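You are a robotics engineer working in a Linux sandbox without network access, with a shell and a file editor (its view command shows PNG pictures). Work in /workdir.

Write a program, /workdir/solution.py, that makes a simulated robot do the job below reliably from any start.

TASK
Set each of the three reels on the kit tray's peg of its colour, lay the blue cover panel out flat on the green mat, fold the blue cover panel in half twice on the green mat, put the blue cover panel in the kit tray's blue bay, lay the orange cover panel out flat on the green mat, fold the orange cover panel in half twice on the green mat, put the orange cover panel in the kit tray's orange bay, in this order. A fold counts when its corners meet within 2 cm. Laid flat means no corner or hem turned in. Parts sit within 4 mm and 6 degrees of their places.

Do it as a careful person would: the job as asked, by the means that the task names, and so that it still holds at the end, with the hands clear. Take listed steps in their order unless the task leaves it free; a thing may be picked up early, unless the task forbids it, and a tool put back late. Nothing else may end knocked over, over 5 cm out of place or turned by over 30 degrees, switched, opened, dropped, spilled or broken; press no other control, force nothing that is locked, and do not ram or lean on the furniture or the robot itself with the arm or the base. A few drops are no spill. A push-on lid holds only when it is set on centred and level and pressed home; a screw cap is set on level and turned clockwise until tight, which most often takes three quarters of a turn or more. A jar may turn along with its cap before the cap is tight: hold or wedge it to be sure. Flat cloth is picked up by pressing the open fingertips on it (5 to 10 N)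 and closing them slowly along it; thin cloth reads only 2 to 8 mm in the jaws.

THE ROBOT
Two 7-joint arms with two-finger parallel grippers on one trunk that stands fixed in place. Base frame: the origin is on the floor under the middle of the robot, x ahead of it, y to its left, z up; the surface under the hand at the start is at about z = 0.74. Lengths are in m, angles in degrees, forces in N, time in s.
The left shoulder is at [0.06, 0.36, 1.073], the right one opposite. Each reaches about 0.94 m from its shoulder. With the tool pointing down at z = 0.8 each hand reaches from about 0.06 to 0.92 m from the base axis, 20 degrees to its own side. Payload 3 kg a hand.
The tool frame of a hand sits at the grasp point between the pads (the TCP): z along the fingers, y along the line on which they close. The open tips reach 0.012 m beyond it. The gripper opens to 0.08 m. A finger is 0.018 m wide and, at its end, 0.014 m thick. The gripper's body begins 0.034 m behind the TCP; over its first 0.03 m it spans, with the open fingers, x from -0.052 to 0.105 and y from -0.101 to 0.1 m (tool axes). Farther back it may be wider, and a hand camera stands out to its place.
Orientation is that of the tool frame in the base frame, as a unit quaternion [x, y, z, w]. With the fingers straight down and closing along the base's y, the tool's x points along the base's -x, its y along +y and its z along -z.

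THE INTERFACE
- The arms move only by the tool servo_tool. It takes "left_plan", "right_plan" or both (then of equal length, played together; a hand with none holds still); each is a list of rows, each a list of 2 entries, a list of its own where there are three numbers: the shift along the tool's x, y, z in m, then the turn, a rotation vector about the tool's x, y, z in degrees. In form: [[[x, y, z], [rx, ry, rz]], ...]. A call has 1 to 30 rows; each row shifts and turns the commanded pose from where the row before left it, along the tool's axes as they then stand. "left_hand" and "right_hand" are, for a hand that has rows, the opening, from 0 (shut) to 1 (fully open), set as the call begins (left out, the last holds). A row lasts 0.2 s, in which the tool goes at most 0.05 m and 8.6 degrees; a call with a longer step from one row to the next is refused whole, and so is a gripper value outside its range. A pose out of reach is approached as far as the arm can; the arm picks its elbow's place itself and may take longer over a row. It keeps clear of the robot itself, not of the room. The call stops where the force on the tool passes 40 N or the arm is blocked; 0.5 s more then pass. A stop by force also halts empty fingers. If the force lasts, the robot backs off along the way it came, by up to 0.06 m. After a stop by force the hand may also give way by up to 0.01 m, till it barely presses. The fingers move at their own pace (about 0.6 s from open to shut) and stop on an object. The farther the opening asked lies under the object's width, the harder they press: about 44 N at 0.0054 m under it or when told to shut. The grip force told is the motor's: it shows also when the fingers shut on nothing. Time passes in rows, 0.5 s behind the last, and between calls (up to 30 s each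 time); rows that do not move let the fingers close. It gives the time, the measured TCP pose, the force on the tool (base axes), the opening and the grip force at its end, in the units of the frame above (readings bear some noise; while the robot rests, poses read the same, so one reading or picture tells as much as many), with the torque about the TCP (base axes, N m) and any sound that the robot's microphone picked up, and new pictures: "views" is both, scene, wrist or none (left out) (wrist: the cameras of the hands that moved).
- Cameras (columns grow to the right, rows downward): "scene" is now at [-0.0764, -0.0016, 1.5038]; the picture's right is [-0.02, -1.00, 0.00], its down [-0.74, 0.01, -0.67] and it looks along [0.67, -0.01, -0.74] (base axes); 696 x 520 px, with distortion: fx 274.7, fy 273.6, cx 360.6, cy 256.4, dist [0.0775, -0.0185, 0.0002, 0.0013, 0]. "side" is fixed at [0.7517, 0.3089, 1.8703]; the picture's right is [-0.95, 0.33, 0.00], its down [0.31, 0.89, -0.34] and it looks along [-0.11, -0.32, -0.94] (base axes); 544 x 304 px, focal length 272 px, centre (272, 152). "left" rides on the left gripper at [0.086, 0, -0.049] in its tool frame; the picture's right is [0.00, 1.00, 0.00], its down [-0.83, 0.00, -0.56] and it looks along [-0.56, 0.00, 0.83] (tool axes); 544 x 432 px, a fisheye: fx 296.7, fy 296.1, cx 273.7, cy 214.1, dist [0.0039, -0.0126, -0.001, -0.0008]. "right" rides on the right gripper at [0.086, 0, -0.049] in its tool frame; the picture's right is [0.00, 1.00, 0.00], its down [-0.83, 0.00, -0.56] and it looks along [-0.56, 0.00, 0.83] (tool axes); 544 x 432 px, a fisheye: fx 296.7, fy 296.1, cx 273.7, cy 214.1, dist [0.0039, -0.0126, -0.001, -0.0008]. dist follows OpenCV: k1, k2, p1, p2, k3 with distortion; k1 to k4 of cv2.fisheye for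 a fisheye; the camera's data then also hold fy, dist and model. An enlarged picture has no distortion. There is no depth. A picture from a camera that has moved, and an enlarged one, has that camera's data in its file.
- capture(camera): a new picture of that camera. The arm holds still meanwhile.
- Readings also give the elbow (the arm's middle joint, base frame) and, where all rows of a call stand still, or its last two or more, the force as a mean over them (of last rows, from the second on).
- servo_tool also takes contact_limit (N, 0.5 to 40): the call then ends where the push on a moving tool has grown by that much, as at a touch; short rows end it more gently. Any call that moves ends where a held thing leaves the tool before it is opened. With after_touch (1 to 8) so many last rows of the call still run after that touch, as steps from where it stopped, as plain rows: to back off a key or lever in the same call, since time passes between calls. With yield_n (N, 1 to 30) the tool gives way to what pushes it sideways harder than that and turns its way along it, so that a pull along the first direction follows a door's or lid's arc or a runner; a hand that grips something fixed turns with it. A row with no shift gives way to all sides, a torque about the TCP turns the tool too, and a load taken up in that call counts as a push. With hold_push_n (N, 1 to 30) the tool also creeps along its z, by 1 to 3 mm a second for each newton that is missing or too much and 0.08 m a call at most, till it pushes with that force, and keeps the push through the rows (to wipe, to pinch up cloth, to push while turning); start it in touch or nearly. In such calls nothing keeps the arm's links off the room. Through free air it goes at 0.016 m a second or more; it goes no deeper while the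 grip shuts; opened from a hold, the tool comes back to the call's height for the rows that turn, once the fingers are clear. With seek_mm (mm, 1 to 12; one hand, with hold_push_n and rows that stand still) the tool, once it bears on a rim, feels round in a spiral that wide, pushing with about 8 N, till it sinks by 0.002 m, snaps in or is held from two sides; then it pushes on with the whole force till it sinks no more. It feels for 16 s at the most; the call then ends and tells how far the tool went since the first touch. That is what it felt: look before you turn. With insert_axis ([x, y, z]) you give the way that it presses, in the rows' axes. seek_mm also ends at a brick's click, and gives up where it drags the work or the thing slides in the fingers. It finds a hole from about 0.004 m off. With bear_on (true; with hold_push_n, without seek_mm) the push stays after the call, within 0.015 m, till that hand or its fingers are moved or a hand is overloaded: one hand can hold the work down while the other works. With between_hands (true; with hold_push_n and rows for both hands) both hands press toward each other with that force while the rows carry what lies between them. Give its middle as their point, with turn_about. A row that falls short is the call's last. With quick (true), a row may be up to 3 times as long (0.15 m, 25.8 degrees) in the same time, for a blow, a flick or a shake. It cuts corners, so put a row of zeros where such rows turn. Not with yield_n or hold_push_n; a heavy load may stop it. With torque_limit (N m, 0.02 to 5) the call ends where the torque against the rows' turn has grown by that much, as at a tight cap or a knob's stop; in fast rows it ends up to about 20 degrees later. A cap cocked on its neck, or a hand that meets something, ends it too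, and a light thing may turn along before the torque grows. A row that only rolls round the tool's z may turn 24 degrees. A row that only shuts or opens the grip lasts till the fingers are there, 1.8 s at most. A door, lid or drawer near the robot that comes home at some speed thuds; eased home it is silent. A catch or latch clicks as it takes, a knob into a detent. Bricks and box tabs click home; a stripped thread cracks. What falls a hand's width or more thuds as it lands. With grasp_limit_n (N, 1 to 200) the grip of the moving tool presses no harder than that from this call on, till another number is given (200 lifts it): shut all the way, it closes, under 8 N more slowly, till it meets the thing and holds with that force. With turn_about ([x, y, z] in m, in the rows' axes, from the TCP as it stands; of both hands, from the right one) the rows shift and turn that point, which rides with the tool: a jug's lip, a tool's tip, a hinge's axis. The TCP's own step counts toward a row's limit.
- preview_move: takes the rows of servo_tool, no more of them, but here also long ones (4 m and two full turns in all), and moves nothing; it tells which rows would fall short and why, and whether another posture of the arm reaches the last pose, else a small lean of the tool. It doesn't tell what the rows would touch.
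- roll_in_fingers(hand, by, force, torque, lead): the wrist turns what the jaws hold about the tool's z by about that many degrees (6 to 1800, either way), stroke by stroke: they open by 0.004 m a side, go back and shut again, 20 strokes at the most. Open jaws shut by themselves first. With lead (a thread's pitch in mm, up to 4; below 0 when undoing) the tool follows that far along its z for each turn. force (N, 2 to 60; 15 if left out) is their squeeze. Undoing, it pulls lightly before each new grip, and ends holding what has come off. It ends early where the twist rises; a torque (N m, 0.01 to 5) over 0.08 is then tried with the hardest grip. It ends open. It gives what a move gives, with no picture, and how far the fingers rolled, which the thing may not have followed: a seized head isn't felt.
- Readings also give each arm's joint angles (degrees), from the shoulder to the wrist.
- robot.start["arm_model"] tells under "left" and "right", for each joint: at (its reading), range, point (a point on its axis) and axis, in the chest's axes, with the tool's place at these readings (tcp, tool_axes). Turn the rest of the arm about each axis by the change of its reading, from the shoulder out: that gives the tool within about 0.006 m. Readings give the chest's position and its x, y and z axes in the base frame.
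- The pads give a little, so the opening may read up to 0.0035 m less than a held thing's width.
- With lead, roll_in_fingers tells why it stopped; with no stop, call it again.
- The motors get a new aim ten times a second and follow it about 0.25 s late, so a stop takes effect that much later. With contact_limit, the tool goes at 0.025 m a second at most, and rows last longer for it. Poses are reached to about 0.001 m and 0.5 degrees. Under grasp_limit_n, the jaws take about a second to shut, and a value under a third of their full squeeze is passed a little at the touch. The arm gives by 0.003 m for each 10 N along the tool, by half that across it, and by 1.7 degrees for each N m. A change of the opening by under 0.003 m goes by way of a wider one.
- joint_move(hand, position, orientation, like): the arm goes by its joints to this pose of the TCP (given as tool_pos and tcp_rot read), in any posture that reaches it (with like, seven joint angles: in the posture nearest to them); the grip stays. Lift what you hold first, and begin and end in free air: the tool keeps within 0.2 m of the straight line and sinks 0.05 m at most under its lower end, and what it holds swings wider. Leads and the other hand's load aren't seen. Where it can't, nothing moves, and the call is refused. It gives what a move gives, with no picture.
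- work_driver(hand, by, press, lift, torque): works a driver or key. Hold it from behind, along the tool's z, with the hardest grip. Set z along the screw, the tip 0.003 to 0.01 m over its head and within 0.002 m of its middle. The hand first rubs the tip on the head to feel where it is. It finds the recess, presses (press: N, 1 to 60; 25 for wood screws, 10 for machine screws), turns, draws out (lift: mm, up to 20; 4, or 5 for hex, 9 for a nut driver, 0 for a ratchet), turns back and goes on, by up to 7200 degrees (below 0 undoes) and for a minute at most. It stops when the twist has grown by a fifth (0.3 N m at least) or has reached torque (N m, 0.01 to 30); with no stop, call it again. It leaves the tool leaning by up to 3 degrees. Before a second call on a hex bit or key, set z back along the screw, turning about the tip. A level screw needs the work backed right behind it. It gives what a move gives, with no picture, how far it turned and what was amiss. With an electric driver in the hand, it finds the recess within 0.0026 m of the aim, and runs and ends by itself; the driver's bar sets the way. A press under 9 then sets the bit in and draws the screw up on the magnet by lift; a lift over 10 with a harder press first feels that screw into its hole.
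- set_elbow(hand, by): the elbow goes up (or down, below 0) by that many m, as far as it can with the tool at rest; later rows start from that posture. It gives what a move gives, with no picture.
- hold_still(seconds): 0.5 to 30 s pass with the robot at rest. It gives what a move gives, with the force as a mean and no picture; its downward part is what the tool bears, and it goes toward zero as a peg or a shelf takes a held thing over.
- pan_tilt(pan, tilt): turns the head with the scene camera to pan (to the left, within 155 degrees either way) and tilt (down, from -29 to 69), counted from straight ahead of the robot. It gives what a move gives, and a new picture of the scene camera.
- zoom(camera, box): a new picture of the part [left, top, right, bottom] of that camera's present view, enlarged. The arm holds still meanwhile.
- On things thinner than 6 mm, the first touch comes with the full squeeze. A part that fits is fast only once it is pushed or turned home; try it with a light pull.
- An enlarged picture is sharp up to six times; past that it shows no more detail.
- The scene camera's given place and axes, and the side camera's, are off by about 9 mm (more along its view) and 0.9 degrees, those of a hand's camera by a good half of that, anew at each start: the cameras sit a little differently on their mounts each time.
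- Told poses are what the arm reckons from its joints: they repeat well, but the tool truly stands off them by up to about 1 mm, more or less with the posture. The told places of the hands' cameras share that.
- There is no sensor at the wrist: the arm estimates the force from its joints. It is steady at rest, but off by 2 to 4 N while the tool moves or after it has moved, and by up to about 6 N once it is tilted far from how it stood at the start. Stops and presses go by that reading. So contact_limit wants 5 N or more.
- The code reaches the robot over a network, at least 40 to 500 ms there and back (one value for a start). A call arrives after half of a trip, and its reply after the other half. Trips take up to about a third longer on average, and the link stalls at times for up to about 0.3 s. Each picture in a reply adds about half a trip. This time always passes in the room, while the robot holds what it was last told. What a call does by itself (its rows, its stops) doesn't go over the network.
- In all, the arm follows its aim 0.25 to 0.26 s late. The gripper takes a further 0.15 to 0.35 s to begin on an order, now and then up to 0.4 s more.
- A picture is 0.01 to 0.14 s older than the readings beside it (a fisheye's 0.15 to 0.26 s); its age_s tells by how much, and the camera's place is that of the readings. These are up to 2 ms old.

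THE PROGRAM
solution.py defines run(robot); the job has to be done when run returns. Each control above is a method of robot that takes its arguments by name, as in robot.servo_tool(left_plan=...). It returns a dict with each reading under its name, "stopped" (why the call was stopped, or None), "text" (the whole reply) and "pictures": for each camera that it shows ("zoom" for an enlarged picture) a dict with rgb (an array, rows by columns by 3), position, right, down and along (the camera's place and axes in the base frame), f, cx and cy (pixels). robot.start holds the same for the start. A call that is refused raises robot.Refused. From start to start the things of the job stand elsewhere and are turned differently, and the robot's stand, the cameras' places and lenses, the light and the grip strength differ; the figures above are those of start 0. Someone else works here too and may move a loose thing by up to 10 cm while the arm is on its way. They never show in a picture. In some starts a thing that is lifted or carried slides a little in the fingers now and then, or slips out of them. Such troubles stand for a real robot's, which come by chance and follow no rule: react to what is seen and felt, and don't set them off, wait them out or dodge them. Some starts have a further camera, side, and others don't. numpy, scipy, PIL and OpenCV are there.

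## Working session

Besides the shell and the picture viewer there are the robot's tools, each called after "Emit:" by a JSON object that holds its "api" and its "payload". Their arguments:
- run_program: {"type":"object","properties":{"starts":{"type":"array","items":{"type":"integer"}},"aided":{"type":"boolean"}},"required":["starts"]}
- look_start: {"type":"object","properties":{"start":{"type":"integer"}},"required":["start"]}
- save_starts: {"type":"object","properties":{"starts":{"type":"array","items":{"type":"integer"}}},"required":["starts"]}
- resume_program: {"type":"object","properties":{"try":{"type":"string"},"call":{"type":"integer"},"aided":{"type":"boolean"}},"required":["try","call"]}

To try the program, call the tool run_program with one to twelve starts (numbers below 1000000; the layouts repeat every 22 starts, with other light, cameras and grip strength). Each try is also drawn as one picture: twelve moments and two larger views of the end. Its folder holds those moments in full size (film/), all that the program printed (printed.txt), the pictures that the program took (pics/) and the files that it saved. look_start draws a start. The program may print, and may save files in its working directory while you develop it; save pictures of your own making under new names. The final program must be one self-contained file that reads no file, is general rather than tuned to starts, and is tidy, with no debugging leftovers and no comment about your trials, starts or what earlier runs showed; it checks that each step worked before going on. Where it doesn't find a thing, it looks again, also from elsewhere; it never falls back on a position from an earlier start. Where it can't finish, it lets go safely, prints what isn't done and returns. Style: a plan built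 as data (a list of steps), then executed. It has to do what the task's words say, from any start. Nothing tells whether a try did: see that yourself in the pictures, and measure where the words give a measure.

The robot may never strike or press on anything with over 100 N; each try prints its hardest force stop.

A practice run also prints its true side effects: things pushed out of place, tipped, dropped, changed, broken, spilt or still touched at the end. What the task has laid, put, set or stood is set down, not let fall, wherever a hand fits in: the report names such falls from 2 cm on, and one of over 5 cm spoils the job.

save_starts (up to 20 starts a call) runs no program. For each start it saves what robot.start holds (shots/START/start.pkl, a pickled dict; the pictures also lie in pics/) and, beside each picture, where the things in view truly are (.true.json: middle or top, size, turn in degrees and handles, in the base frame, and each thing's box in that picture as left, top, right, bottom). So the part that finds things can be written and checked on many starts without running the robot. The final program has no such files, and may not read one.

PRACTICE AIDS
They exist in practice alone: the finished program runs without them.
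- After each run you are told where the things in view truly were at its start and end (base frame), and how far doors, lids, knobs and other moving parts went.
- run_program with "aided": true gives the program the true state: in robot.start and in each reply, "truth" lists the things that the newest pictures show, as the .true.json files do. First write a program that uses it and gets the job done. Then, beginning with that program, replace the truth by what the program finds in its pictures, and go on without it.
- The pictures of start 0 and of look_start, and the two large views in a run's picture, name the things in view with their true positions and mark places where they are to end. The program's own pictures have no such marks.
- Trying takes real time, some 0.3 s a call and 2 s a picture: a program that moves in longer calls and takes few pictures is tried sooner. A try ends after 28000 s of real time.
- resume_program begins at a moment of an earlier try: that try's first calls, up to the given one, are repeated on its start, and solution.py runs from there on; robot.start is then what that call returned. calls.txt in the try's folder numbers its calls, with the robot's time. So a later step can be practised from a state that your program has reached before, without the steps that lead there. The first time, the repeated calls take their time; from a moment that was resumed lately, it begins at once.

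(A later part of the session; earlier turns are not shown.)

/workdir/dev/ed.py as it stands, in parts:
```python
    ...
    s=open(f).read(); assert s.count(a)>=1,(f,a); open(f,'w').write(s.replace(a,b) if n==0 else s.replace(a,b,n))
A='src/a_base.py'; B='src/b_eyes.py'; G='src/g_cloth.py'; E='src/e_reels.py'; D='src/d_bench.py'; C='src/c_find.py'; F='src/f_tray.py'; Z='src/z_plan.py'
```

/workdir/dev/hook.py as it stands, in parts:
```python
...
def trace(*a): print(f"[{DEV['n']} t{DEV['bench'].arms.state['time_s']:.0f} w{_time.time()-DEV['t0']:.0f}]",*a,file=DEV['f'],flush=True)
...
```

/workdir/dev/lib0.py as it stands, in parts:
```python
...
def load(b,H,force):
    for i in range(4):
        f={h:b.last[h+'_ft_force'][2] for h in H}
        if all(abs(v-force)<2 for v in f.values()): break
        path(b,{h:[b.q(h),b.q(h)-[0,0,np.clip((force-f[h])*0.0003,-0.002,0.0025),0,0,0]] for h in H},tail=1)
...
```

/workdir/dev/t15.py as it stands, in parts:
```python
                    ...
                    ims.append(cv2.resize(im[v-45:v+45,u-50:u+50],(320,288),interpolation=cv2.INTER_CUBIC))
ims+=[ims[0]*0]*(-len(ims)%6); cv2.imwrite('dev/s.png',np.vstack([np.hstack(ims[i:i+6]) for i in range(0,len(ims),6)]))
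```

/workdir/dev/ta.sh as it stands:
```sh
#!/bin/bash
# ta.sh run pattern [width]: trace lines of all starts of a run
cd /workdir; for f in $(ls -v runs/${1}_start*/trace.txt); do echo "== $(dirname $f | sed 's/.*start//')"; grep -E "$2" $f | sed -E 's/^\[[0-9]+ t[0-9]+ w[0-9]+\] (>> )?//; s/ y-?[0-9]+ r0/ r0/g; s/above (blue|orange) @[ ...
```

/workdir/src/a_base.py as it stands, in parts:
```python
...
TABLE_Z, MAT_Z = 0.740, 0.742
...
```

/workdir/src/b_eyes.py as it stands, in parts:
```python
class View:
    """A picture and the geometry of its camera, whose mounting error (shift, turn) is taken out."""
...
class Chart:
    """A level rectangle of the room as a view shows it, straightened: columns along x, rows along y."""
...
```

Emit:
{"api": "run_program", "payload": {"starts": [6,15,16,19,4,5,9,17,0,1,7,12], "aided": true}}

```text
start 6: the program ran to its end; ended at 160 s after 105 calls; force stops 0; side effects: none; picture: runs/085_start6/film.png
truly, at the start (base frame, m): kit tray middle [0.602, -0.413, 0.775], turned -95.0 degrees; orange thread reel middle [0.634, -0.15, 0.765], turned 151.0 degrees; blue thread reel middle [0.659, -0.08, 0.765], turned -173.0 degrees; elastic reel middle [0.727, 0.016, 0.757], turned 134.0 degrees; blue cover panel middle [0.361, 0.309, 0.739], its own corners [[0.219, 0.458, 0.688], [0.246, 0.123, 0.738], [0.524, 0.163, 0.74], [0.465, 0.499, 0.741]], 100% lying open; green mat top [0.44, -0.035, 0.742], turned -90.0 degrees; kit tray's blue bay top [0.487, -0.403, 0.744], turned -95.0 degrees; orange cover panel middle [0.625, 0.292, 0.741], its own corners [[0.743, 0.096, 0.74], [0.793, 0.433, 0.74], [0.515, 0.482, 0.741], [0.466, 0.145, 0.742]], 100% lying open; kit tray's orange bay top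 [0.717, -0.423, 0.744], turned -95.0 degrees
truly, at the end (base frame, m): kit tray middle [0.602, -0.413, 0.775], turned -95.0 degrees; orange thread reel middle [0.634, -0.15, 0.765], turned 151.0 degrees; blue thread reel middle [0.659, -0.08, 0.765], turned -173.0 degrees; elastic reel middle [0.727, 0.016, 0.757], turned 134.0 degrees; blue cover panel middle [0.431, -0.038, 0.743], its own corners [[0.288, 0.141, 0.742], [0.286, -0.2, 0.742], [0.563, -0.204, 0.747], [0.568, 0.13, 0.744]], 100% lying open; green mat top [0.44, -0.035, 0.742], turned -90.0 degrees; kit tray's blue bay top [0.487, -0.403, 0.744], turned -95.0 degrees; orange cover panel middle [0.738, 0.262, 0.74], its own corners [[0.859, 0.067, 0.74], [0.905, 0.406, 0.74], [0.626, 0.451, 0.741], [0.581, 0.113, 0.742]], 100% lying open; kit tray's orange bay top [0.717, -0.423, 0.744], turned -95.0 degrees
truly, parts that move: top grey cabinet drawer slides from 0 (shut) to 315 (open) mm: 0 at the start, 0 to 0 on the way, 0 at the end; second grey cabinet drawer slides from 0 (shut) to 315 (open) mm: 0 at the start, 0 to 0 on the way, 0 at the end
lay blue: the fingers did not get hold of the cloth
lay blue: the fingers did not get hold of the cloth

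start 15: the program ran to its end; ended at 795 s after 413 calls; force stops 0; side effects: none; picture: runs/085_start15/film.png
truly, at the start (base frame, m): kit tray middle [0.496, -0.183, 0.777], turned -173.0 degrees; orange thread reel middle [0.796, 0.03, 0.765], turned -173.0 degrees; blue thread reel middle [0.691, -0.184, 0.765], turned 1.0 degrees; elastic reel middle [0.761, -0.151, 0.757], turned 135.0 degrees; blue cover panel middle [0.415, 0.367, 0.739], its own corners [[0.269, 0.511, 0.688], [0.305, 0.177, 0.74], [0.583, 0.226, 0.74], [0.514, 0.56, 0.741]], 100% lying open; green mat top [0.49, 0.015, 0.742], turned -90.0 degrees; kit tray's blue bay top [0.481, -0.069, 0.747], turned -173.0 degrees; orange cover panel middle [0.656, 0.342, 0.741], its own corners [[0.824, 0.187, 0.74], [0.777, 0.524, 0.74], [0.497, 0.493, 0.742], [0.544, 0.156, 0.742]], 100% lying open; kit tray's orange bay top [0.511, -0.298, 0.745], turned -173.0 degrees
truly, at the end (base frame, m): kit tray middle [0.496, -0.184, 0.777], turned -173.0 degrees; orange thread reel middle [0.796, 0.03, 0.765], turned -173.0 degrees; blue thread reel middle [0.691, -0.184, 0.765], turned 1.0 degrees; elastic reel middle [0.761, -0.151, 0.757], turned 135.0 degrees; blue cover panel middle [0.475, 0.057, 0.763], its own corners [[0.485, 0.169, 0.745], [0.371, 0.009, 0.77], [0.555, 0.032, 0.742], [0.531, 0.134, 0.742]], 21% lying open; green mat top [0.49, 0.015, 0.742], turned -90.0 degrees; kit tray's blue bay top [0.481, -0.069, 0.747], turned -173.0 degrees; orange cover panel middle [0.769, 0.323, 0.74], its own corners [[0.908, 0.14, 0.74], [0.92, 0.482, 0.74], [0.638, 0.499, 0.741], [0.626, 0.159, 0.742]], 100% lying open; kit tray's orange bay top [0.511, -0.298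, 0.745], turned -173.0 degrees
truly, parts that move: top grey cabinet drawer slides from 0 (shut) to 315 (open) mm: 0 at the start, 0 to 0 on the way, 0 at the end; second grey cabinet drawer slides from 0 (shut) to 315 (open) mm: 0 at the start, 0 to 0 on the way, 0 at the end
lay blue: the blue panel does not come onto the mat
lay blue: the blue panel does not come onto the mat
lay blue: the blue panel does not come onto the mat

start 16: the program ran to its end; ended at 159 s after 92 calls; force stops 0; side effects: none; picture: runs/085_start16/film.png
truly, at the start (base frame, m): kit tray middle [0.586, -0.357, 0.775], turned -98.0 degrees; orange thread reel middle [0.76, -0.068, 0.765], turned 114.0 degrees; blue thread reel middle [0.618, -0.146, 0.767], turned -35.0 degrees; elastic reel middle [0.561, 0.019, 0.759], turned -138.0 degrees; blue cover panel middle [0.42, 0.382, 0.74], its own corners [[0.272, 0.552, 0.722], [0.284, 0.211, 0.736], [0.565, 0.217, 0.74], [0.548, 0.558, 0.741]], 100% lying open; green mat top [0.49, 0.015, 0.742], turned -90.0 degrees; kit tray's blue bay top [0.472, -0.34, 0.744], turned -98.0 degrees; orange cover panel middle [0.637, 0.272, 0.741], its own corners [[0.771, 0.086, 0.74], [0.792, 0.427, 0.74], [0.511, 0.452, 0.742], [0.491, 0.112, 0.742]], 100% lying open; kit tray's orange bay top [0.7, -0.374, 0.744], turned -98.0 degrees
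truly, at the end (base frame, m): kit tray middle [0.586, -0.357, 0.775], turned -98.0 degrees; orange thread reel middle [0.76, -0.068, 0.765], turned 114.0 degrees; blue thread reel middle [0.618, -0.146, 0.767], turned -35.0 degrees; elastic reel middle [0.561, 0.019, 0.759], turned -138.0 degrees; blue cover panel middle [0.452, 0.414, 0.74], its own corners [[0.304, 0.589, 0.74], [0.31, 0.248, 0.74], [0.591, 0.245, 0.74], [0.585, 0.587, 0.741]], 100% lying open; green mat top [0.49, 0.015, 0.742], turned -90.0 degrees; kit tray's blue bay top [0.472, -0.34, 0.744], turned -98.0 degrees; orange cover panel middle [0.777, 0.325, 0.74], its own corners [[0.91, 0.138, 0.74], [0.934, 0.478, 0.74], [0.653, 0.506, 0.741], [0.63, 0.166, 0.742]], 100% lying open; kit tray's orange bay top [0.7, -0.374, 0.744], turned -98.0 degrees
truly, parts that move: top grey cabinet drawer slides from 0 (shut) to 315 (open) mm: 0 at the start, 0 to 0 on the way, 0 at the end; second grey cabinet drawer slides from 0 (shut) to 315 (open) mm: 0 at the start, 0 to 0 on the way, 0 at the end
lay blue: the fingers did not get hold of the cloth
lay blue: the fingers did not get hold of the cloth
lay blue: the fingers did not get hold of the cloth

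start 19: the program ran to its end; ended at 661 s after 409 calls; force stops 0; side effects: none; picture: runs/085_start19/film.png
truly, at the start (base frame, m): kit tray middle [0.617, -0.355, 0.776], turned 16.0 degrees; orange thread reel middle [0.778, -0.089, 0.765], turned 7.0 degrees; blue thread reel middle [0.846, -0.058, 0.765], turned 23.0 degrees; elastic reel middle [0.588, -0.005, 0.759], turned 12.0 degrees; blue cover panel middle [0.473, 0.31, 0.74], its own corners [[0.321, 0.467, 0.709], [0.349, 0.13, 0.738], [0.629, 0.156, 0.743], [0.587, 0.495, 0.74]], 100% lying open; green mat top [0.54, -0.035, 0.742], turned -90.0 degrees; kit tray's blue bay top [0.648, -0.466, 0.745], turned 16.0 degrees; orange cover panel middle [0.703, 0.349, 0.741], its own corners [[0.872, 0.194, 0.74], [0.823, 0.532, 0.74], [0.543, 0.499, 0.742], [0.592, 0.162, 0.743]], 100% lying open; kit tray's orange bay top [0.586, -0.244, 0.746], turned 16.0 degrees
truly, at the end (base frame, m): kit tray middle [0.623, -0.408, 0.776], turned 16.0 degrees; orange thread reel middle [0.778, -0.089, 0.765], turned 7.0 degrees; blue thread reel middle [0.846, -0.058, 0.765], turned 23.0 degrees; elastic reel middle [0.55, -0.185, 0.759], turned -4.0 degrees; blue cover panel middle [0.533, -0.098, 0.747], its own corners [[0.387, 0.057, 0.742], [0.434, -0.198, 0.744], [0.661, -0.165, 0.756], [0.655, 0.052, 0.743]], 72% lying open; green mat top [0.54, -0.035, 0.742], turned -90.0 degrees; kit tray's blue bay top [0.655, -0.519, 0.745], turned 16.0 degrees; orange cover panel middle [0.82, 0.349, 0.74], its own corners [[0.958, 0.166, 0.74], [0.972, 0.507, 0.74], [0.69, 0.526, 0.741], [0.677, 0.186, 0.74]], 100% lying open; kit tray's orange bay top [0.591, -0.297, 0.746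], turned 16.0 degrees
truly, parts that move: top grey cabinet drawer slides from 0 (shut) to 315 (open) mm: 0 at the start, 0 to 0 on the way, 0 at the end; second grey cabinet drawer slides from 0 (shut) to 315 (open) mm: 0 at the start, 0 to 0 on the way, 0 at the end
lay blue: the blue panel does not come onto the mat
lay blue: the blue panel does not come onto the mat
lay blue: the blue panel does not come onto the mat

start 4: the program ran to its end; ended at 114 s after 75 calls; force stops 0; side effects: none; picture: runs/085_start4/film.png
truly, at the start (base frame, m): kit tray middle [0.611, -0.382, 0.775], turned 113.0 degrees; orange thread reel middle [0.543, -0.133, 0.767], turned -99.0 degrees; blue thread reel middle [0.846, 0.064, 0.765], turned -121.0 degrees; elastic reel middle [0.831, -0.036, 0.757], turned 49.0 degrees; blue cover panel middle [0.405, 0.334, 0.739], its own corners [[0.269, 0.498, 0.696], [0.283, 0.159, 0.721], [0.555, 0.174, 0.742], [0.525, 0.514, 0.742]], 99% lying open; green mat top [0.49, 0.015, 0.742], turned -90.0 degrees; kit tray's blue bay top [0.717, -0.337, 0.744], turned 113.0 degrees; orange cover panel middle [0.693, 0.365, 0.741], its own corners [[0.784, 0.154, 0.74], [0.878, 0.482, 0.74], [0.609, 0.567, 0.741], [0.516, 0.24, 0.741]], 100% lying open; kit tray's orange bay top [0.504, -0.427, 0.744], turned 113.0 degrees
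truly, at the end (base frame, m): kit tray middle [0.611, -0.382, 0.775], turned 113.0 degrees; orange thread reel middle [0.543, -0.133, 0.767], turned -99.0 degrees; blue thread reel middle [0.846, 0.064, 0.765], turned -121.0 degrees; elastic reel middle [0.831, -0.036, 0.757], turned 49.0 degrees; blue cover panel middle [0.405, 0.334, 0.739], its own corners [[0.269, 0.498, 0.696], [0.283, 0.159, 0.721], [0.555, 0.174, 0.742], [0.525, 0.514, 0.742]], 99% lying open; green mat top [0.49, 0.015, 0.742], turned -90.0 degrees; kit tray's blue bay top [0.717, -0.337, 0.744], turned 113.0 degrees; orange cover panel middle [0.707, 0.309, 0.741], its own corners [[0.852, 0.132, 0.74], [0.852, 0.474, 0.74], [0.57, 0.479, 0.741], [0.591, 0.156, 0.762]], 100% lying open; kit tray's orange bay top [0.504, -0.427, 0.744], turned 113.0 degrees
truly, parts that move: top grey cabinet drawer slides from 0 (shut) to 315 (open) mm: 0 at the start, 0 to 0 on the way, 0 at the end

start 5: the program ran to its end; ended at 114 s after 75 calls; force stops 0; side effects: none; picture: runs/085_start5/film.png
truly, at the start (base frame, m): kit tray middle [0.591, -0.384, 0.775], turned 96.0 degrees; orange thread reel middle [0.84, -0.034, 0.765], turned -39.0 degrees; blue thread reel middle [0.811, -0.141, 0.765], turned -64.0 degrees; elastic reel middle [0.573, -0.107, 0.759], turned 40.0 degrees; blue cover panel middle [0.472, 0.314, 0.74], its own corners [[0.322, 0.482, 0.723], [0.337, 0.142, 0.737], [0.618, 0.15, 0.744], [0.598, 0.491, 0.741]], 100% lying open; green mat top [0.54, -0.035, 0.742], turned -90.0 degrees; kit tray's blue bay top [0.706, -0.372, 0.744], turned 96.0 degrees; orange cover panel middle [0.741, 0.312, 0.741], its own corners [[0.843, 0.107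, 0.74], [0.92, 0.439, 0.74], [0.647, 0.51, 0.741], [0.57, 0.178, 0.741]], 100% lying open; kit tray's orange bay top [0.476, -0.396, 0.744], turned 96.0 degrees
truly, at the end (base frame, m): kit tray middle [0.591, -0.384, 0.775], turned 96.0 degrees; orange thread reel middle [0.84, -0.034, 0.765], turned -39.0 degrees; blue thread reel middle [0.811, -0.141, 0.765], turned -64.0 degrees; elastic reel middle [0.573, -0.107, 0.759], turned 40.0 degrees; blue cover panel middle [0.472, 0.314, 0.74], its own corners [[0.322, 0.482, 0.723], [0.337, 0.142, 0.737], [0.618, 0.15, 0.742], [0.598, 0.491, 0.741]], 100% lying open; green mat top [0.54, -0.035, 0.742], turned -90.0 degrees; kit tray's blue bay top [0.706, -0.372, 0.744], turned 96.0 degrees; orange cover panel middle [0.761, 0.26, 0.741], its own corners [[0.883, 0.066, 0.74], [0.925, 0.405, 0.74], [0.646, 0.446, 0.741], [0.611, 0.109, 0.753]], 100% lying open; kit tray's orange bay top [0.476, -0.396, 0.744], turned 96.0 degrees
truly, parts that move: top grey cabinet drawer slides from 0 (shut) to 315 (open) mm: 0 at the start, 0 to 0 on the way, 0 at the end

start 9: the program ran to its end; ended at 123 s after 63 calls; force stops 0; side effects: none; picture: runs/085_start9/film.png
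truly, at the start (base frame, m): kit tray middle [0.647, -0.317, 0.776], turned -132.0 degrees; orange thread reel middle [0.7, 0.163, 0.765], turned 152.0 degrees; blue thread reel middle [0.532, 0.018, 0.767], turned -61.0 degrees; elastic reel middle [0.765, 0.017, 0.757], turned 91.0 degrees; blue cover panel middle [0.421, 0.371, 0.74], its own corners [[0.292, 0.561, 0.74], [0.277, 0.222, 0.71], [0.54, 0.187, 0.744], [0.571, 0.527, 0.741]], 100% lying open; green mat top [0.49, 0.015, 0.742], turned -90.0 degrees; kit tray's blue bay top [0.561, -0.239, 0.746], turned -132.0 degrees; orange cover panel middle [0.69, 0.361, 0.741], its own corners [[0.771, 0.148, 0.74], [0.878, 0.472, 0.74], [0.612, 0.566, 0.741], [0.51, 0.24, 0.741]], 100% lying open; kit tray's orange bay top [0.732, -0.394, 0.745], turned -132.0 degrees
truly, at the end (base frame, m): kit tray middle [0.647, -0.317, 0.776], turned -132.0 degrees; orange thread reel middle [0.7, 0.163, 0.765], turned 152.0 degrees; blue thread reel middle [0.532, 0.018, 0.767], turned -61.0 degrees; elastic reel middle [0.765, 0.017, 0.757], turned 91.0 degrees; blue cover panel middle [0.421, 0.371, 0.74], its own corners [[0.292, 0.561, 0.74], [0.277, 0.222, 0.71], [0.54, 0.187, 0.744], [0.571, 0.527, 0.741]], 100% lying open; green mat top [0.49, 0.015, 0.742], turned -90.0 degrees; kit tray's blue bay top [0.561, -0.239, 0.746], turned -132.0 degrees; orange cover panel middle [0.77, 0.414, 0.741], its own corners [[0.924, 0.246, 0.74], [0.905, 0.587, 0.74], [0.623, 0.576, 0.741], [0.649, 0.248, 0.74]], 100% lying open; kit tray's orange bay top [0.732, -0.394, 0.745], turned -132.0 degrees
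truly, parts that move: top grey cabinet drawer slides from 0 (shut) to 315 (open) mm: 0 at the start, 0 to 0 on the way, 0 at the end; second grey cabinet drawer slides from 0 (shut) to 315 (open) mm: 0 at the start, 0 to 0 on the way, 0 at the end

start 17: the program ran to its end; ended at 126 s after 92 calls; force stops 0; side effects: none; picture: runs/085_start17/film.png
truly, at the start (base frame, m): kit tray middle [0.625, -0.348, 0.775], turned 113.0 degrees; orange thread reel middle [0.471, -0.077, 0.767], turned -53.0 degrees; blue thread reel middle [0.546, 0.022, 0.767], turned -169.0 degrees; elastic reel middle [0.592, -0.112, 0.759], turned -14.0 degrees; blue cover panel middle [0.406, 0.358, 0.739], its own corners [[0.272, 0.517, 0.691], [0.283, 0.178, 0.731], [0.561, 0.203, 0.744], [0.521, 0.542, 0.742]], 99% lying open; green mat top [0.49, 0.015, 0.742], turned -90.0 degrees; kit tray's blue bay top [0.731, -0.304, 0.744], turned 113.0 degrees; orange cover panel middle [0.642, 0.355, 0.741], its own corners [[0.763, 0.161, 0.74], [0.807, 0.499, 0.74], [0.529, 0.543, 0.742], [0.485, 0.205, 0.743]], 100% lying open; kit tray's orange bay top [0.518, -0.393, 0.744], turned 113.0 degrees
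truly, at the end (base frame, m): kit tray middle [0.625, -0.348, 0.775], turned 113.0 degrees; orange thread reel middle [0.471, -0.077, 0.767], turned -53.0 degrees; blue thread reel middle [0.546, 0.022, 0.767], turned -169.0 degrees; elastic reel middle [0.592, -0.112, 0.759], turned -14.0 degrees; blue cover panel middle [0.406, 0.358, 0.739], its own corners [[0.271, 0.517, 0.691], [0.283, 0.178, 0.731], [0.561, 0.203, 0.743], [0.521, 0.542, 0.741]], 99% lying open; green mat top [0.49, 0.015, 0.742], turned -90.0 degrees; kit tray's blue bay top [0.731, -0.304, 0.744], turned 113.0 degrees; orange cover panel middle [0.777, 0.392, 0.741], its own corners [[0.901, 0.199, 0.74], [0.94, 0.538, 0.74], [0.66, 0.577, 0.741], [0.627, 0.239, 0.745]], 100% lying open; kit tray's orange bay top [0.518, -0.393, 0.744], turned 113.0 degrees
truly, parts that move: top grey cabinet drawer slides from 0 (shut) to 315 (open) mm: 0 at the start, 0 to 0 on the way, 0 at the end
orange: the fingers did not get hold of the cloth
orange: the fingers did not get hold of the cloth

start 0: the program ran to its end; ended at 174 s after 99 calls; force stops 0; side effects: none; picture: runs/085_start0/film.png
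truly, at the start (base frame, m): kit tray middle [0.657, -0.388, 0.775], turned 120.0 degrees; orange thread reel middle [0.601, -0.057, 0.767], turned 143.0 degrees; blue thread reel middle [0.888, -0.082, 0.765], turned -56.0 degrees; elastic reel middle [0.875, 0.017, 0.757], turned 139.0 degrees; blue cover panel middle [0.517, 0.331, 0.74], its own corners [[0.384, 0.517, 0.737], [0.377, 0.177, 0.711], [0.642, 0.15, 0.742], [0.664, 0.491, 0.741]], 100% lying open; green mat top [0.59, 0.015, 0.742], turned -90.0 degrees; kit tray's blue bay top [0.757, -0.331, 0.744], turned 120.0 degrees; orange cover panel middle [0.797, 0.333, 0.741], its own corners [[0.959, 0.171, 0.74], [0.925, 0.51, 0.74], [0.644, 0.49, 0.743], [0.678, 0.152, 0.742]], 100% lying open; kit tray's orange bay top [0.557, -0.446, 0.744], turned 120.0 degrees
truly, at the end (base frame, m): kit tray middle [0.657, -0.388, 0.775], turned 120.0 degrees; orange thread reel middle [0.601, -0.057, 0.767], turned 143.0 degrees; blue thread reel middle [0.888, -0.082, 0.765], turned -56.0 degrees; elastic reel middle [0.875, 0.017, 0.757], turned 139.0 degrees; blue cover panel middle [0.551, 0.419, 0.74], its own corners [[0.406, 0.596, 0.74], [0.406, 0.255, 0.74], [0.687, 0.247, 0.74], [0.687, 0.589, 0.741]], 100% lying open; green mat top [0.59, 0.015, 0.742], turned -90.0 degrees; kit tray's blue bay top [0.757, -0.331, 0.744], turned 120.0 degrees; orange cover panel middle [0.875, 0.327, 0.74], its own corners [[1.008, 0.14, 0.74], [1.031, 0.481, 0.74], [0.75, 0.506, 0.741], [0.728, 0.168, 0.742]], 100% lying open; kit tray's orange bay top [0.557, -0.446, 0.744], turned 120.0 degrees
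truly, parts that move: top grey cabinet drawer slides from 0 (shut) to 315 (open) mm: 0 at the start, 0 to 0 on the way, 0 at the end; second grey cabinet drawer slides from 0 (shut) to 315 (open) mm: 0 at the start, 0 to 0 on the way, 0 at the end
lay blue: the fingers did not get hold of the cloth
lay blue: the fingers did not get hold of the cloth
lay blue: the fingers did not get hold of the cloth

start 1: the program ran to its end; ended at 160 s after 106 calls; force stops 0; side effects: none; picture: runs/085_start1/film.png
truly, at the start (base frame, m): kit tray middle [0.573, -0.367, 0.777], turned -100.0 degrees; orange thread reel middle [0.483, 0.008, 0.767], turned 112.0 degrees; blue thread reel middle [0.779, -0.116, 0.765], turned -84.0 degrees; elastic reel middle [0.687, -0.154, 0.757], turned 28.0 degrees; blue cover panel middle [0.36, 0.196, 0.739], its own corners [[0.226, 0.366, 0.705], [0.232, 0.026, 0.718], [0.503, 0.03, 0.742], [0.488, 0.371, 0.742]], 100% lying open; green mat top [0.44, -0.135, 0.742], turned -90.0 degrees; kit tray's blue bay top [0.459, -0.348, 0.746], turned -100.0 degrees; orange cover panel middle [0.593, 0.208, 0.741], its own corners [[0.777, 0.072, 0.74], [0.693, 0.402, 0.74], [0.418, 0.341, 0.743], [0.502, 0.011, 0.742]], 100% lying open; kit tray's orange bay top [0.687, -0.386, 0.745], turned -100.0 degrees
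truly, at the end (base frame, m): kit tray middle [0.573, -0.367, 0.777], turned -100.0 degrees; orange thread reel middle [0.482, 0.007, 0.767], turned 112.0 degrees; blue thread reel middle [0.779, -0.116, 0.765], turned -84.0 degrees; elastic reel middle [0.687, -0.154, 0.757], turned 28.0 degrees; blue cover panel middle [0.399, 0.264, 0.74], its own corners [[0.252, 0.441, 0.74], [0.255, 0.099, 0.74], [0.538, 0.094, 0.74], [0.534, 0.436, 0.741]], 100% lying open; green mat top [0.44, -0.135, 0.742], turned -90.0 degrees; kit tray's blue bay top [0.459, -0.348, 0.746], turned -100.0 degrees; orange cover panel middle [0.728, 0.174, 0.74], its own corners [[0.861, -0.012, 0.74], [0.883, 0.328, 0.74], [0.602, 0.353, 0.741], [0.582, 0.013, 0.742]], 100% lying open; kit tray's orange bay top [0.687, -0.386, 0.745], turned -100.0 degrees
truly, parts that move: top grey cabinet drawer slides from 0 (shut) to 315 (open) mm: 0 at the start, 0 to 0 on the way, 0 at the end; second grey cabinet drawer slides from 0 (shut) to 315 (open) mm: 0 at the start, 0 to 0 on the way, 0 at the end
lay blue: the fingers did not get hold of the cloth
lay blue: the fingers did not get hold of the cloth
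lay blue: the fingers did not get hold of the cloth

start 7: the program ran to its end; ended at 163 s after 92 calls; force stops 0; side effects: none; picture: runs/085_start7/film.png
truly, at the start (base frame, m): kit tray middle [0.491, -0.407, 0.775], turned 106.0 degrees; orange thread reel middle [0.509, -0.159, 0.767], turned 70.0 degrees; blue thread reel middle [0.547, -0.031, 0.767], turned -47.0 degrees; elastic reel middle [0.657, -0.113, 0.757], turned 174.0 degrees; blue cover panel middle [0.362, 0.304, 0.74], its own corners [[0.224, 0.468, 0.702], [0.232, 0.128, 0.732], [0.512, 0.144, 0.743], [0.482, 0.484, 0.741]], 100% lying open; green mat top [0.44, -0.035, 0.742], turned -90.0 degrees; kit tray's blue bay top [0.602, -0.376, 0.744], turned 106.0 degrees; orange cover panel middle [0.615, 0.27, 0.741], its own corners [[0.791, 0.124, 0.74], [0.726, 0.459, 0.74], [0.448, 0.412, 0.742], [0.513, 0.078, 0.742]], 100% lying open; kit tray's orange bay top [0.38, -0.438, 0.744], turned 106.0 degrees
truly, at the end (base frame, m): kit tray middle [0.491, -0.407, 0.775], turned 106.0 degrees; orange thread reel middle [0.509, -0.159, 0.767], turned 70.0 degrees; blue thread reel middle [0.547, -0.031, 0.767], turned -47.0 degrees; elastic reel middle [0.657, -0.113, 0.757], turned 174.0 degrees; blue cover panel middle [0.402, 0.364, 0.74], its own corners [[0.252, 0.538, 0.74], [0.261, 0.196, 0.74], [0.542, 0.196, 0.74], [0.533, 0.537, 0.741]], 100% lying open; green mat top [0.44, -0.035, 0.742], turned -90.0 degrees; kit tray's blue bay top [0.602, -0.376, 0.744], turned 106.0 degrees; orange cover panel middle [0.727, 0.275, 0.74], its own corners [[0.859, 0.087, 0.74], [0.885, 0.428, 0.74], [0.604, 0.456, 0.742], [0.579, 0.116, 0.742]], 100%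 lying open; kit tray's orange bay top [0.38, -0.438, 0.744], turned 106.0 degrees
truly, parts that move: top grey cabinet drawer slides from 0 (shut) to 315 (open) mm: 0 at the start, 0 to 0 on the way, 0 at the end; second grey cabinet drawer slides from 0 (shut) to 315 (open) mm: 0 at the start, 0 to 0 on the way, 0 at the end
lay blue: the fingers did not get hold of the cloth
lay blue: the fingers did not get hold of the cloth
lay blue: the fingers did not get hold of the cloth

start 12: the program ran to its end; ended at 534 s after 313 calls; force stops 0; side effects: none; picture: runs/085_start12/film.png
truly, at the start (base frame, m): kit tray middle [0.639, -0.469, 0.775], turned -97.0 degrees; orange thread reel middle [0.749, -0.094, 0.765], turned 39.0 degrees; blue thread reel middle [0.598, -0.12, 0.767], turned 58.0 degrees; elastic reel middle [0.492, -0.195, 0.759], turned -102.0 degrees; blue cover panel middle [0.434, 0.261, 0.741], its own corners [[0.291, 0.44, 0.74], [0.288, 0.098, 0.738], [0.569, 0.088, 0.743], [0.572, 0.429, 0.74]], 100% lying open; green mat top [0.49, -0.085, 0.742], turned -90.0 degrees; kit tray's blue bay top [0.524, -0.455, 0.744], turned -97.0 degrees; orange cover panel middle [0.663, 0.282, 0.741], its own corners [[0.784, 0.087, 0.74], [0.828, 0.425, 0.74], [0.55, 0.47, 0.741], [0.506, 0.132, 0.741]], 100% lying open; kit tray's orange bay top [0.753, -0.483, 0.744], turned -97.0 degrees
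truly, at the end (base frame, m): kit tray middle [0.639, -0.469, 0.775], turned -97.0 degrees; orange thread reel middle [0.749, -0.094, 0.765], turned 39.0 degrees; blue thread reel middle [0.784, -0.145, 0.758], turned -160.0 degrees; elastic reel middle [0.505, -0.273, 0.759], turned -78.0 degrees; blue cover panel middle [0.474, -0.026, 0.753], its own corners [[0.329, -0.152, 0.757], [0.488, -0.05, 0.746], [0.537, 0.044, 0.742], [0.377, 0.106, 0.743]], 55% lying open; green mat top [0.49, -0.085, 0.742], turned -90.0 degrees; kit tray's blue bay top [0.524, -0.455, 0.744], turned -97.0 degrees; orange cover panel middle [0.788, 0.292, 0.74], its own corners [[0.909, 0.098, 0.74], [0.953, 0.437, 0.74], [0.674, 0.48, 0.741], [0.632, 0.142, 0.74]], 100% lying open; kit tray's orange bay top [0.753, -0.483, 0.744], turned -97.0 degrees
truly, parts that move: top grey cabinet drawer slides from 0 (shut) to 315 (open) mm: 0 at the start, 0 to 0 on the way, 0 at the end; second grey cabinet drawer slides from 0 (shut) to 315 (open) mm: 0 at the start, 0 to 0 on the way, 0 at the end
lay blue: the fingers did not get hold of the cloth
lay blue: the blue panel does not come onto the mat
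lay blue: the blue panel does not come onto the mat
```

```bash
cd /workdir; dev/ta.sh 085 'VARI|peel|lift_corner|see (blue|orange)|press .*w4[0-9]|untuck' 150 | awk '/^==/{n=0;print;next} /^see/{s=$0; if(a){print s;a=0}; next} /^press/{print s} /^lift_corner [01]/{a=1} {if(n++<12)print}' | grep -v "^lift_corner TROUBLE" | cut -c1-150 | head -130
```

```text
== 0
VARIANT {'off': 0.03}
see blue @-45,410 yaw -1.6 size 296,348 area 1.002 diag 438,445 | F open 1.0 -185,582,-2 -186,241,-2 97,233,-2 96,575,0 top0
press l:64,249,11 r0.60 F4 w43.9 j6 [29]
peel TROUBLE the fingers did not get hold of the cloth l:65,253,16 r0.60 F2 w0.0
see blue @-45,409 yaw -1.4 size 296,348 area 1.001 diag 437,445 | F open 1.0 -185,582,-2 -185,241,-2 96,233,-2 96,575,-1 top0
press l:65,249,11 r0.60 F6 w43.9 j6 [29]
peel TROUBLE the fingers did not get hold of the cloth l:65,255,15 r0.60 F-0 w0.0
see blue @-45,409 yaw -1.4 size 296,348 area 1.001 diag 437,445 | F open 1.0 -185,582,-2 -185,241,-2 96,233,-2 96,575,-1 top1
press l:65,250,11 r0.60 F5 w43.9 j6 [29]
peel TROUBLE the fingers did not get hold of the cloth l:66,255,16 r0.60 F1 w0.0
== 1
VARIANT {'off': 0.05}
see blue @-46,405 yaw -0.8 size 296,349 area 0.996 diag 435,447 | F open 1.0 -189,576,-2 -186,234,-2 97,229,-2 93,571,-1 top0
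press r:47,247,16 r0.64 F14 w44.1 j6 [32]
peel TROUBLE the fingers did not get hold of the cloth r:46,251,18 r0.64 F10 w0.0
see blue @-46,405 yaw -1.0 size 296,348 area 0.996 diag 435,448 | F open 1.0 -189,576,-2 -186,234,-2 97,229,-2 93,571,-1 top0
press r:47,247,15 r0.64 F14 w44.1 j6 [32]
peel TROUBLE the fingers did not get hold of the cloth r:46,250,18 r0.64 F10 w0.0
see blue @-46,405 yaw -1.0 size 296,348 area 0.996 diag 435,448 | F open 1.0 -189,576,-2 -186,234,-2 97,229,-2 93,571,-1 top0
press r:46,247,15 r0.64 F13 w44.1 j6 [32]
peel TROUBLE the fingers did not get hold of the cloth r:46,250,18 r0.64 F6 w0.0
== 4
VARIANT {'off': 0.03}
see orange @306,368 yaw -11.8 size 296,346 area 0.989 diag 432,444 | F open 1.0 416,169,-2 475,506,-2 198,560,-1 141,227,-2 top0
press l:172,240,11 r0.61 F4 w44.2 j6 [29]
peel l:173,244,15 r0.61 F2 w1.7
lift_corner 0
see orange @242,309 yaw -7.6 size 304,342 area 0.979 diag 412,445 | F open 1.0 377,118,-2 385,460,-2 103,472,-1 105,137,19 top19
see orange @289,371 yaw -6.9 size 300,344 area 0.981 diag 414,445 | F open 1.0 417,183,-2 431,524,-2 149,541,-1 144,206,16 top16
press l:180,228,11 r0.62 F4 w43.6 j6 [30]
peel l:182,233,16 r0.62 F1 w1.7
lift_corner 0
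see orange @224,306 yaw -6.7 size 305,343 area 0.978 diag 410,444 | F open 1.0 363,117,-2 363,459,-2 81,464,-1 102,141,20 top20
== 5
VARIANT {'off': 0.05}
see orange @307,366 yaw -12.0 size 296,347 area 0.991 diag 433,445 | F open 1.0 414,168,-2 476,504,-2 200,561,-1 139,227,-2 top0
press l:193,237,11 r0.69 F4 w44.0 j6 [39]
peel l:194,242,16 r0.69 F0 w1.5
lift_corner 0
see orange @239,295 yaw -9.4 size 298,347 area 0.988 diag 425,446 | F open 1.0 353,102,-2 394,442,-2 114,482,-1 79,144,8 top9
see orange @294,376 yaw -8.5 size 298,346 area 0.989 diag 426,446 | F open 1.0 411,185,-2 447,524,-2 167,561,-1 136,223,6 top7
press l:194,238,11 r0.69 F4 w44.0 j6 [39]
peel l:195,242,16 r0.69 F3 w1.5
lift_corner 0
see orange @231,296 yaw -9.9 size 297,346 area 0.979 diag 422,446 | F open 1.0 342,102,-2 384,441,-2 105,482,-1 70,145,11 top14
== 6
VARIANT {'off': 0.03}
lift_corner 1
see blue @-45,405 yaw 0.0 size 289,345 area 0.952 diag 435,404 | F open 1.0 -187,573,-2 -180,231,-2 102,229,-2 95,571,-1 top0
see blue @-45,405 yaw 0.0 size 289,345 area 0.952 diag 435,404 | F open 1.0 -187,573,-2 -180,231,-2 102,229,-2 95,571,-1 top0
press r:69,247,11 r0.73 F4 w43.9 j6 [42]
peel TROUBLE the fingers did not get hold of the cloth r:69,252,15 r0.73 F1 w0.0
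see blue @-44,405 yaw -0.2 size 289,346 area 0.950 diag 435,404 | F open 1.0 -187,573,-2 -179,231,-2 102,230,-2 95,571,-1 top1
press r:69,250,11 r0.73 F7 w44.1 j6 [43]
peel TROUBLE the fingers did not get hold of the cloth r:68,254,15 r0.73 F0 w0.0
see blue @-44,405 yaw -0.2 size 289,345 area 0.950 diag 435,404 | F open 1.0 -187,573,-2 -179,231,-2 102,229,-2 95,571,-1 top1
press r:68,249,11 r0.73 F5 w43.9 j6 [42]
peel r:68,254,16 r0.73 F1 w1.7
lift_corner 1
see blue @-8,321 yaw -11.3 size 293,350 area 0.981 diag 432,440 | F open 1.0 -109,519,-2 -179,185,-2 91,128,5 165,451,-1 top13
== 7
VARIANT {'off': 0.03}
see blue @-44,404 yaw -0.2 size 290,346 area 0.953 diag 436,400 | F open 1.0 -188,572,-2 -180,230,-2 102,229,-2 93,571,-1 top0
press r:69,247,11 r0.73 F6 w44.0 j6 [42]
peel TROUBLE the fingers did not get hold of the cloth r:69,252,15 r0.73 F3 w0.0
see blue @-44,404 yaw -0.4 size 289,347 area 0.952 diag 435,400 | F open 1.0 -188,572,-2 -180,230,-2 102,230,-2 93,571,-1 top1
press r:69,248,11 r0.73 F6 w44.0 j6 [42]
peel TROUBLE the fingers did not get hold of the cloth r:70,253,15 r0.73 F2 w0.0
see blue @-44,404 yaw -0.2 size 289,346 area 0.952 diag 435,400 | F open 1.0 -188,572,-2 -179,230,-2 101,230,-2 93,571,-1 top1
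press r:68,248,11 r0.73 F4 w44.0 j6 [43]
peel TROUBLE the fingers did not get hold of the cloth r:68,253,15 r0.73 F2 w0.0
== 9
VARIANT {'off': 0.03}
see orange @301,374 yaw -10.4 size 295,347 area 0.990 diag 434,445 | F open 1.0 411,178,-2 465,515,-2 187,565,-1 137,228,-2 top2
press l:171,243,11 r0.61 F3 w43.9 j6 [29]
peel l:172,246,16 r0.61 F3 w1.8
lift_corner 0
see orange @238,306 yaw -3.0 size 307,339 area 0.931 diag 408,447 | F open 0.98 373,125,9 364,466,-2 81,460,-1 112,139,0 top26
lift_corner 0
see orange @287,404 yaw 0.0 size 295,345 area 0.977 diag 422,444 | F open 1.0 433,231,-2 414,572,-2 132,561,-1 158,233,-2 top13
== 12
VARIANT {'off': 0.05}
see blue @-44,404 yaw 0.2 size 296,350 area 1.001 diag 437,447 | F open 1.0 -188,573,-2 -180,232,-2 103,231,-2 93,573,-1 top0
press r:51,246,11 r0.71 F5 w44.1 j6 [39]
peel TROUBLE the fingers did not get hold of the cloth r:51,250,16 r0.71 F-0 w0.0
see blue @-44,404 yaw 0.0 size 296,348 area 1.000 diag 437,446 | F open 1.0 -188,573,-2 -179,232,-2 102,231,-2 93,573,-1 top1
press r:48,248,12 r0.71 F4 w44.1 j6 [40]
peel r:49,252,15 r0.71 F1 w1.5
lift_corner 1
see blue @-10,316 yaw -13.2 size 300,346 area 0.977 diag 430,446 | F open 1.0 -116,511,-2 -178,181,-2 87,115,2 159,448,-1 top12
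untuck
untuck
untuck
untuck
== 15
VARIANT {'off': 0.05}
lift_corner 1
see blue @-43,400 yaw 1.4 size 290,347 area 0.953 diag 435,418 | F open 1.0 -192,567,-2 -175,225,-2 107,232,-2 90,572,-1 top0
see blue @-43,400 yaw 1.4 size 290,347 area 0.953 diag 435,418 | F open 1.0 -192,567,-2 -175,225,-2 107,232,-2 90,572,-1 top0
press l:54,246,11 r0.49 F6 w43.9 j6 [52]
peel l:54,249,15 r0.49 F1 w1.9
lift_corner 1
see blue @-8,328 yaw -17.1 size 315,340 area 0.904 diag 399,445 | F open 0.96 -127,504,-2 -162,202,-2 93,119,7 149,454,0 top31
untuck
untuck
untuck
untuck
untuck
untuck
untuck
== 16
VARIANT {'off': 0.03}
lift_corner 1
see blue @-43,405 yaw -0.6 size 289,348 area 0.975 diag 437,430 | F open 1.0 -186,574,-2 -180,233,-2 102,230,-2 95,572,-1 top0
see blue @-43,405 yaw -0.6 size 289,348 area 0.975 diag 437,430 | F open 1.0 -186,574,-2 -180,233,-2 102,230,-2 95,572,-1 top0
press l:69,247,12 r0.51 F3 w43.7 j6 [50]
peel TROUBLE the fingers did not get hold of the cloth l:68,251,15 r0.51 F-1 w0.0
see blue @-43,405 yaw -0.6 size 289,347 area 0.973 diag 436,430 | F open 1.0 -186,574,-2 -180,233,-2 102,230,-2 95,572,-1 top1
press l:69,248,11 r0.51 F4 w43.7 j6 [49]
peel TROUBLE the fingers did not get hold of the cloth l:69,251,15 r0.51 F1 w0.0
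see blue @-43,405 yaw -0.4 size 289,347 area 0.971 diag 437,427 | F open 1.0 -186,574,-2 -180,233,-2 102,230,-2 95,572,-1 top1
press l:69,249,11 r0.51 F1 w44.0 j6 [49]
peel TROUBLE the fingers did not get hold of the cloth l:68,253,15 r0.51 F1 w0.0
== 17
VARIANT {'off': 0.05}
see orange @299,373 yaw -9.7 size 297,347 area 0.991 diag 433,446 | F open 1.0 415,179,-2 462,518,-2 184,564,-1 137,227,-2 top0
press l:190,239,11 r0.63 F4 w43.9 j6 [31]
peel l:192,243,15 r0.63 F-0 w1.7
lift_corner 0
```

```bash
cd /workdir; ls runs/085_start5/*.png runs/085_start4/*.png | tr '\n' ' '; python3 - <<'E'
import cv2,glob,pickle,numpy as np
exec(open('src/a_base.py').read()+open('src/b_eyes.py').read())
out=[]
for s,idx in ((4,-1),(5,-1),(6,-1),(12,None),(15,None),(19,None)):
    L=pickle.load(open(f'runs/085_start{s}/log.pkl','rb'))
    if idx is None:
        T=open(f'runs/085_start{s}/trace.txt').read().split('\n')
        i=[k for k,l in enumerate(T) if '] peel l' in l or '] peel r' in l][0]
        n=int(T[i].split()[0][1:]); e=[l for l in L if l['n']>n and l['cam']=='scene'][0]
    else: e=L[idx]
    p=dict(e['pic']); p['rgb']=cv2.imread(f"runs/085_start{s}/{e['file']}")[...,::-1].copy()
    c=Chart(View(p,e['errors']['scene']),e['mat']+(-.22,.05 if s!=6 else -.22),e['mat']+(.22,.30 if s!=6 else .03),MAT_Z,.001)
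    out.append(cv2.putText(np.uint8(c.rgb[::-1][:250,:440,::-1]).copy(),str(s),(5,20),0,.7,(255,255,255),2))
cv2.imwrite('dev/s.png',np.vstack([np.hstack(out[:3]),np.hstack(out[3:])]))
E
```

```text
runs/085_start4/film.png runs/085_start4/my_003_calibrate.png runs/085_start4/my_004_calibrate.png runs/085_start4/my_006_calibrate.png runs/085_start4/my_009_calibrate.png runs/085_start4/my_011_calibrate.png runs/085_start4/my_013_overview.png runs/085_start4/my_014_see_panel.png runs/085_start4/my_022_see_panel.png runs/085_start4/my_023_see_panel.png runs/085_start4/my_044_see_panel.png runs/085_start4/my_053_see_panel.png runs/085_start4/my_074_see_panel.png runs/085_start4/my_075_run.png runs/085_start5/film.png runs/085_start5/my_003_calibrate.png runs/085_start5/my_004_calibrate.png runs/085_start5/my_006_calibrate.png runs/085_start5/my_009_calibrate.png runs/085_start5/my_011_calibrate.png runs/085_start5/my_013_overview.png runs/085_start5/my_014_see_panel.png runs/085_start5/my_022_see_panel.png runs/085_start5/my_023_see_panel.png runs/085_start5/my_044_see_panel.png runs/085_start5/my_053_see_panel.png runs/085_start5/my_074_see_panel.png runs/085_start5/my_075_run.png 
```

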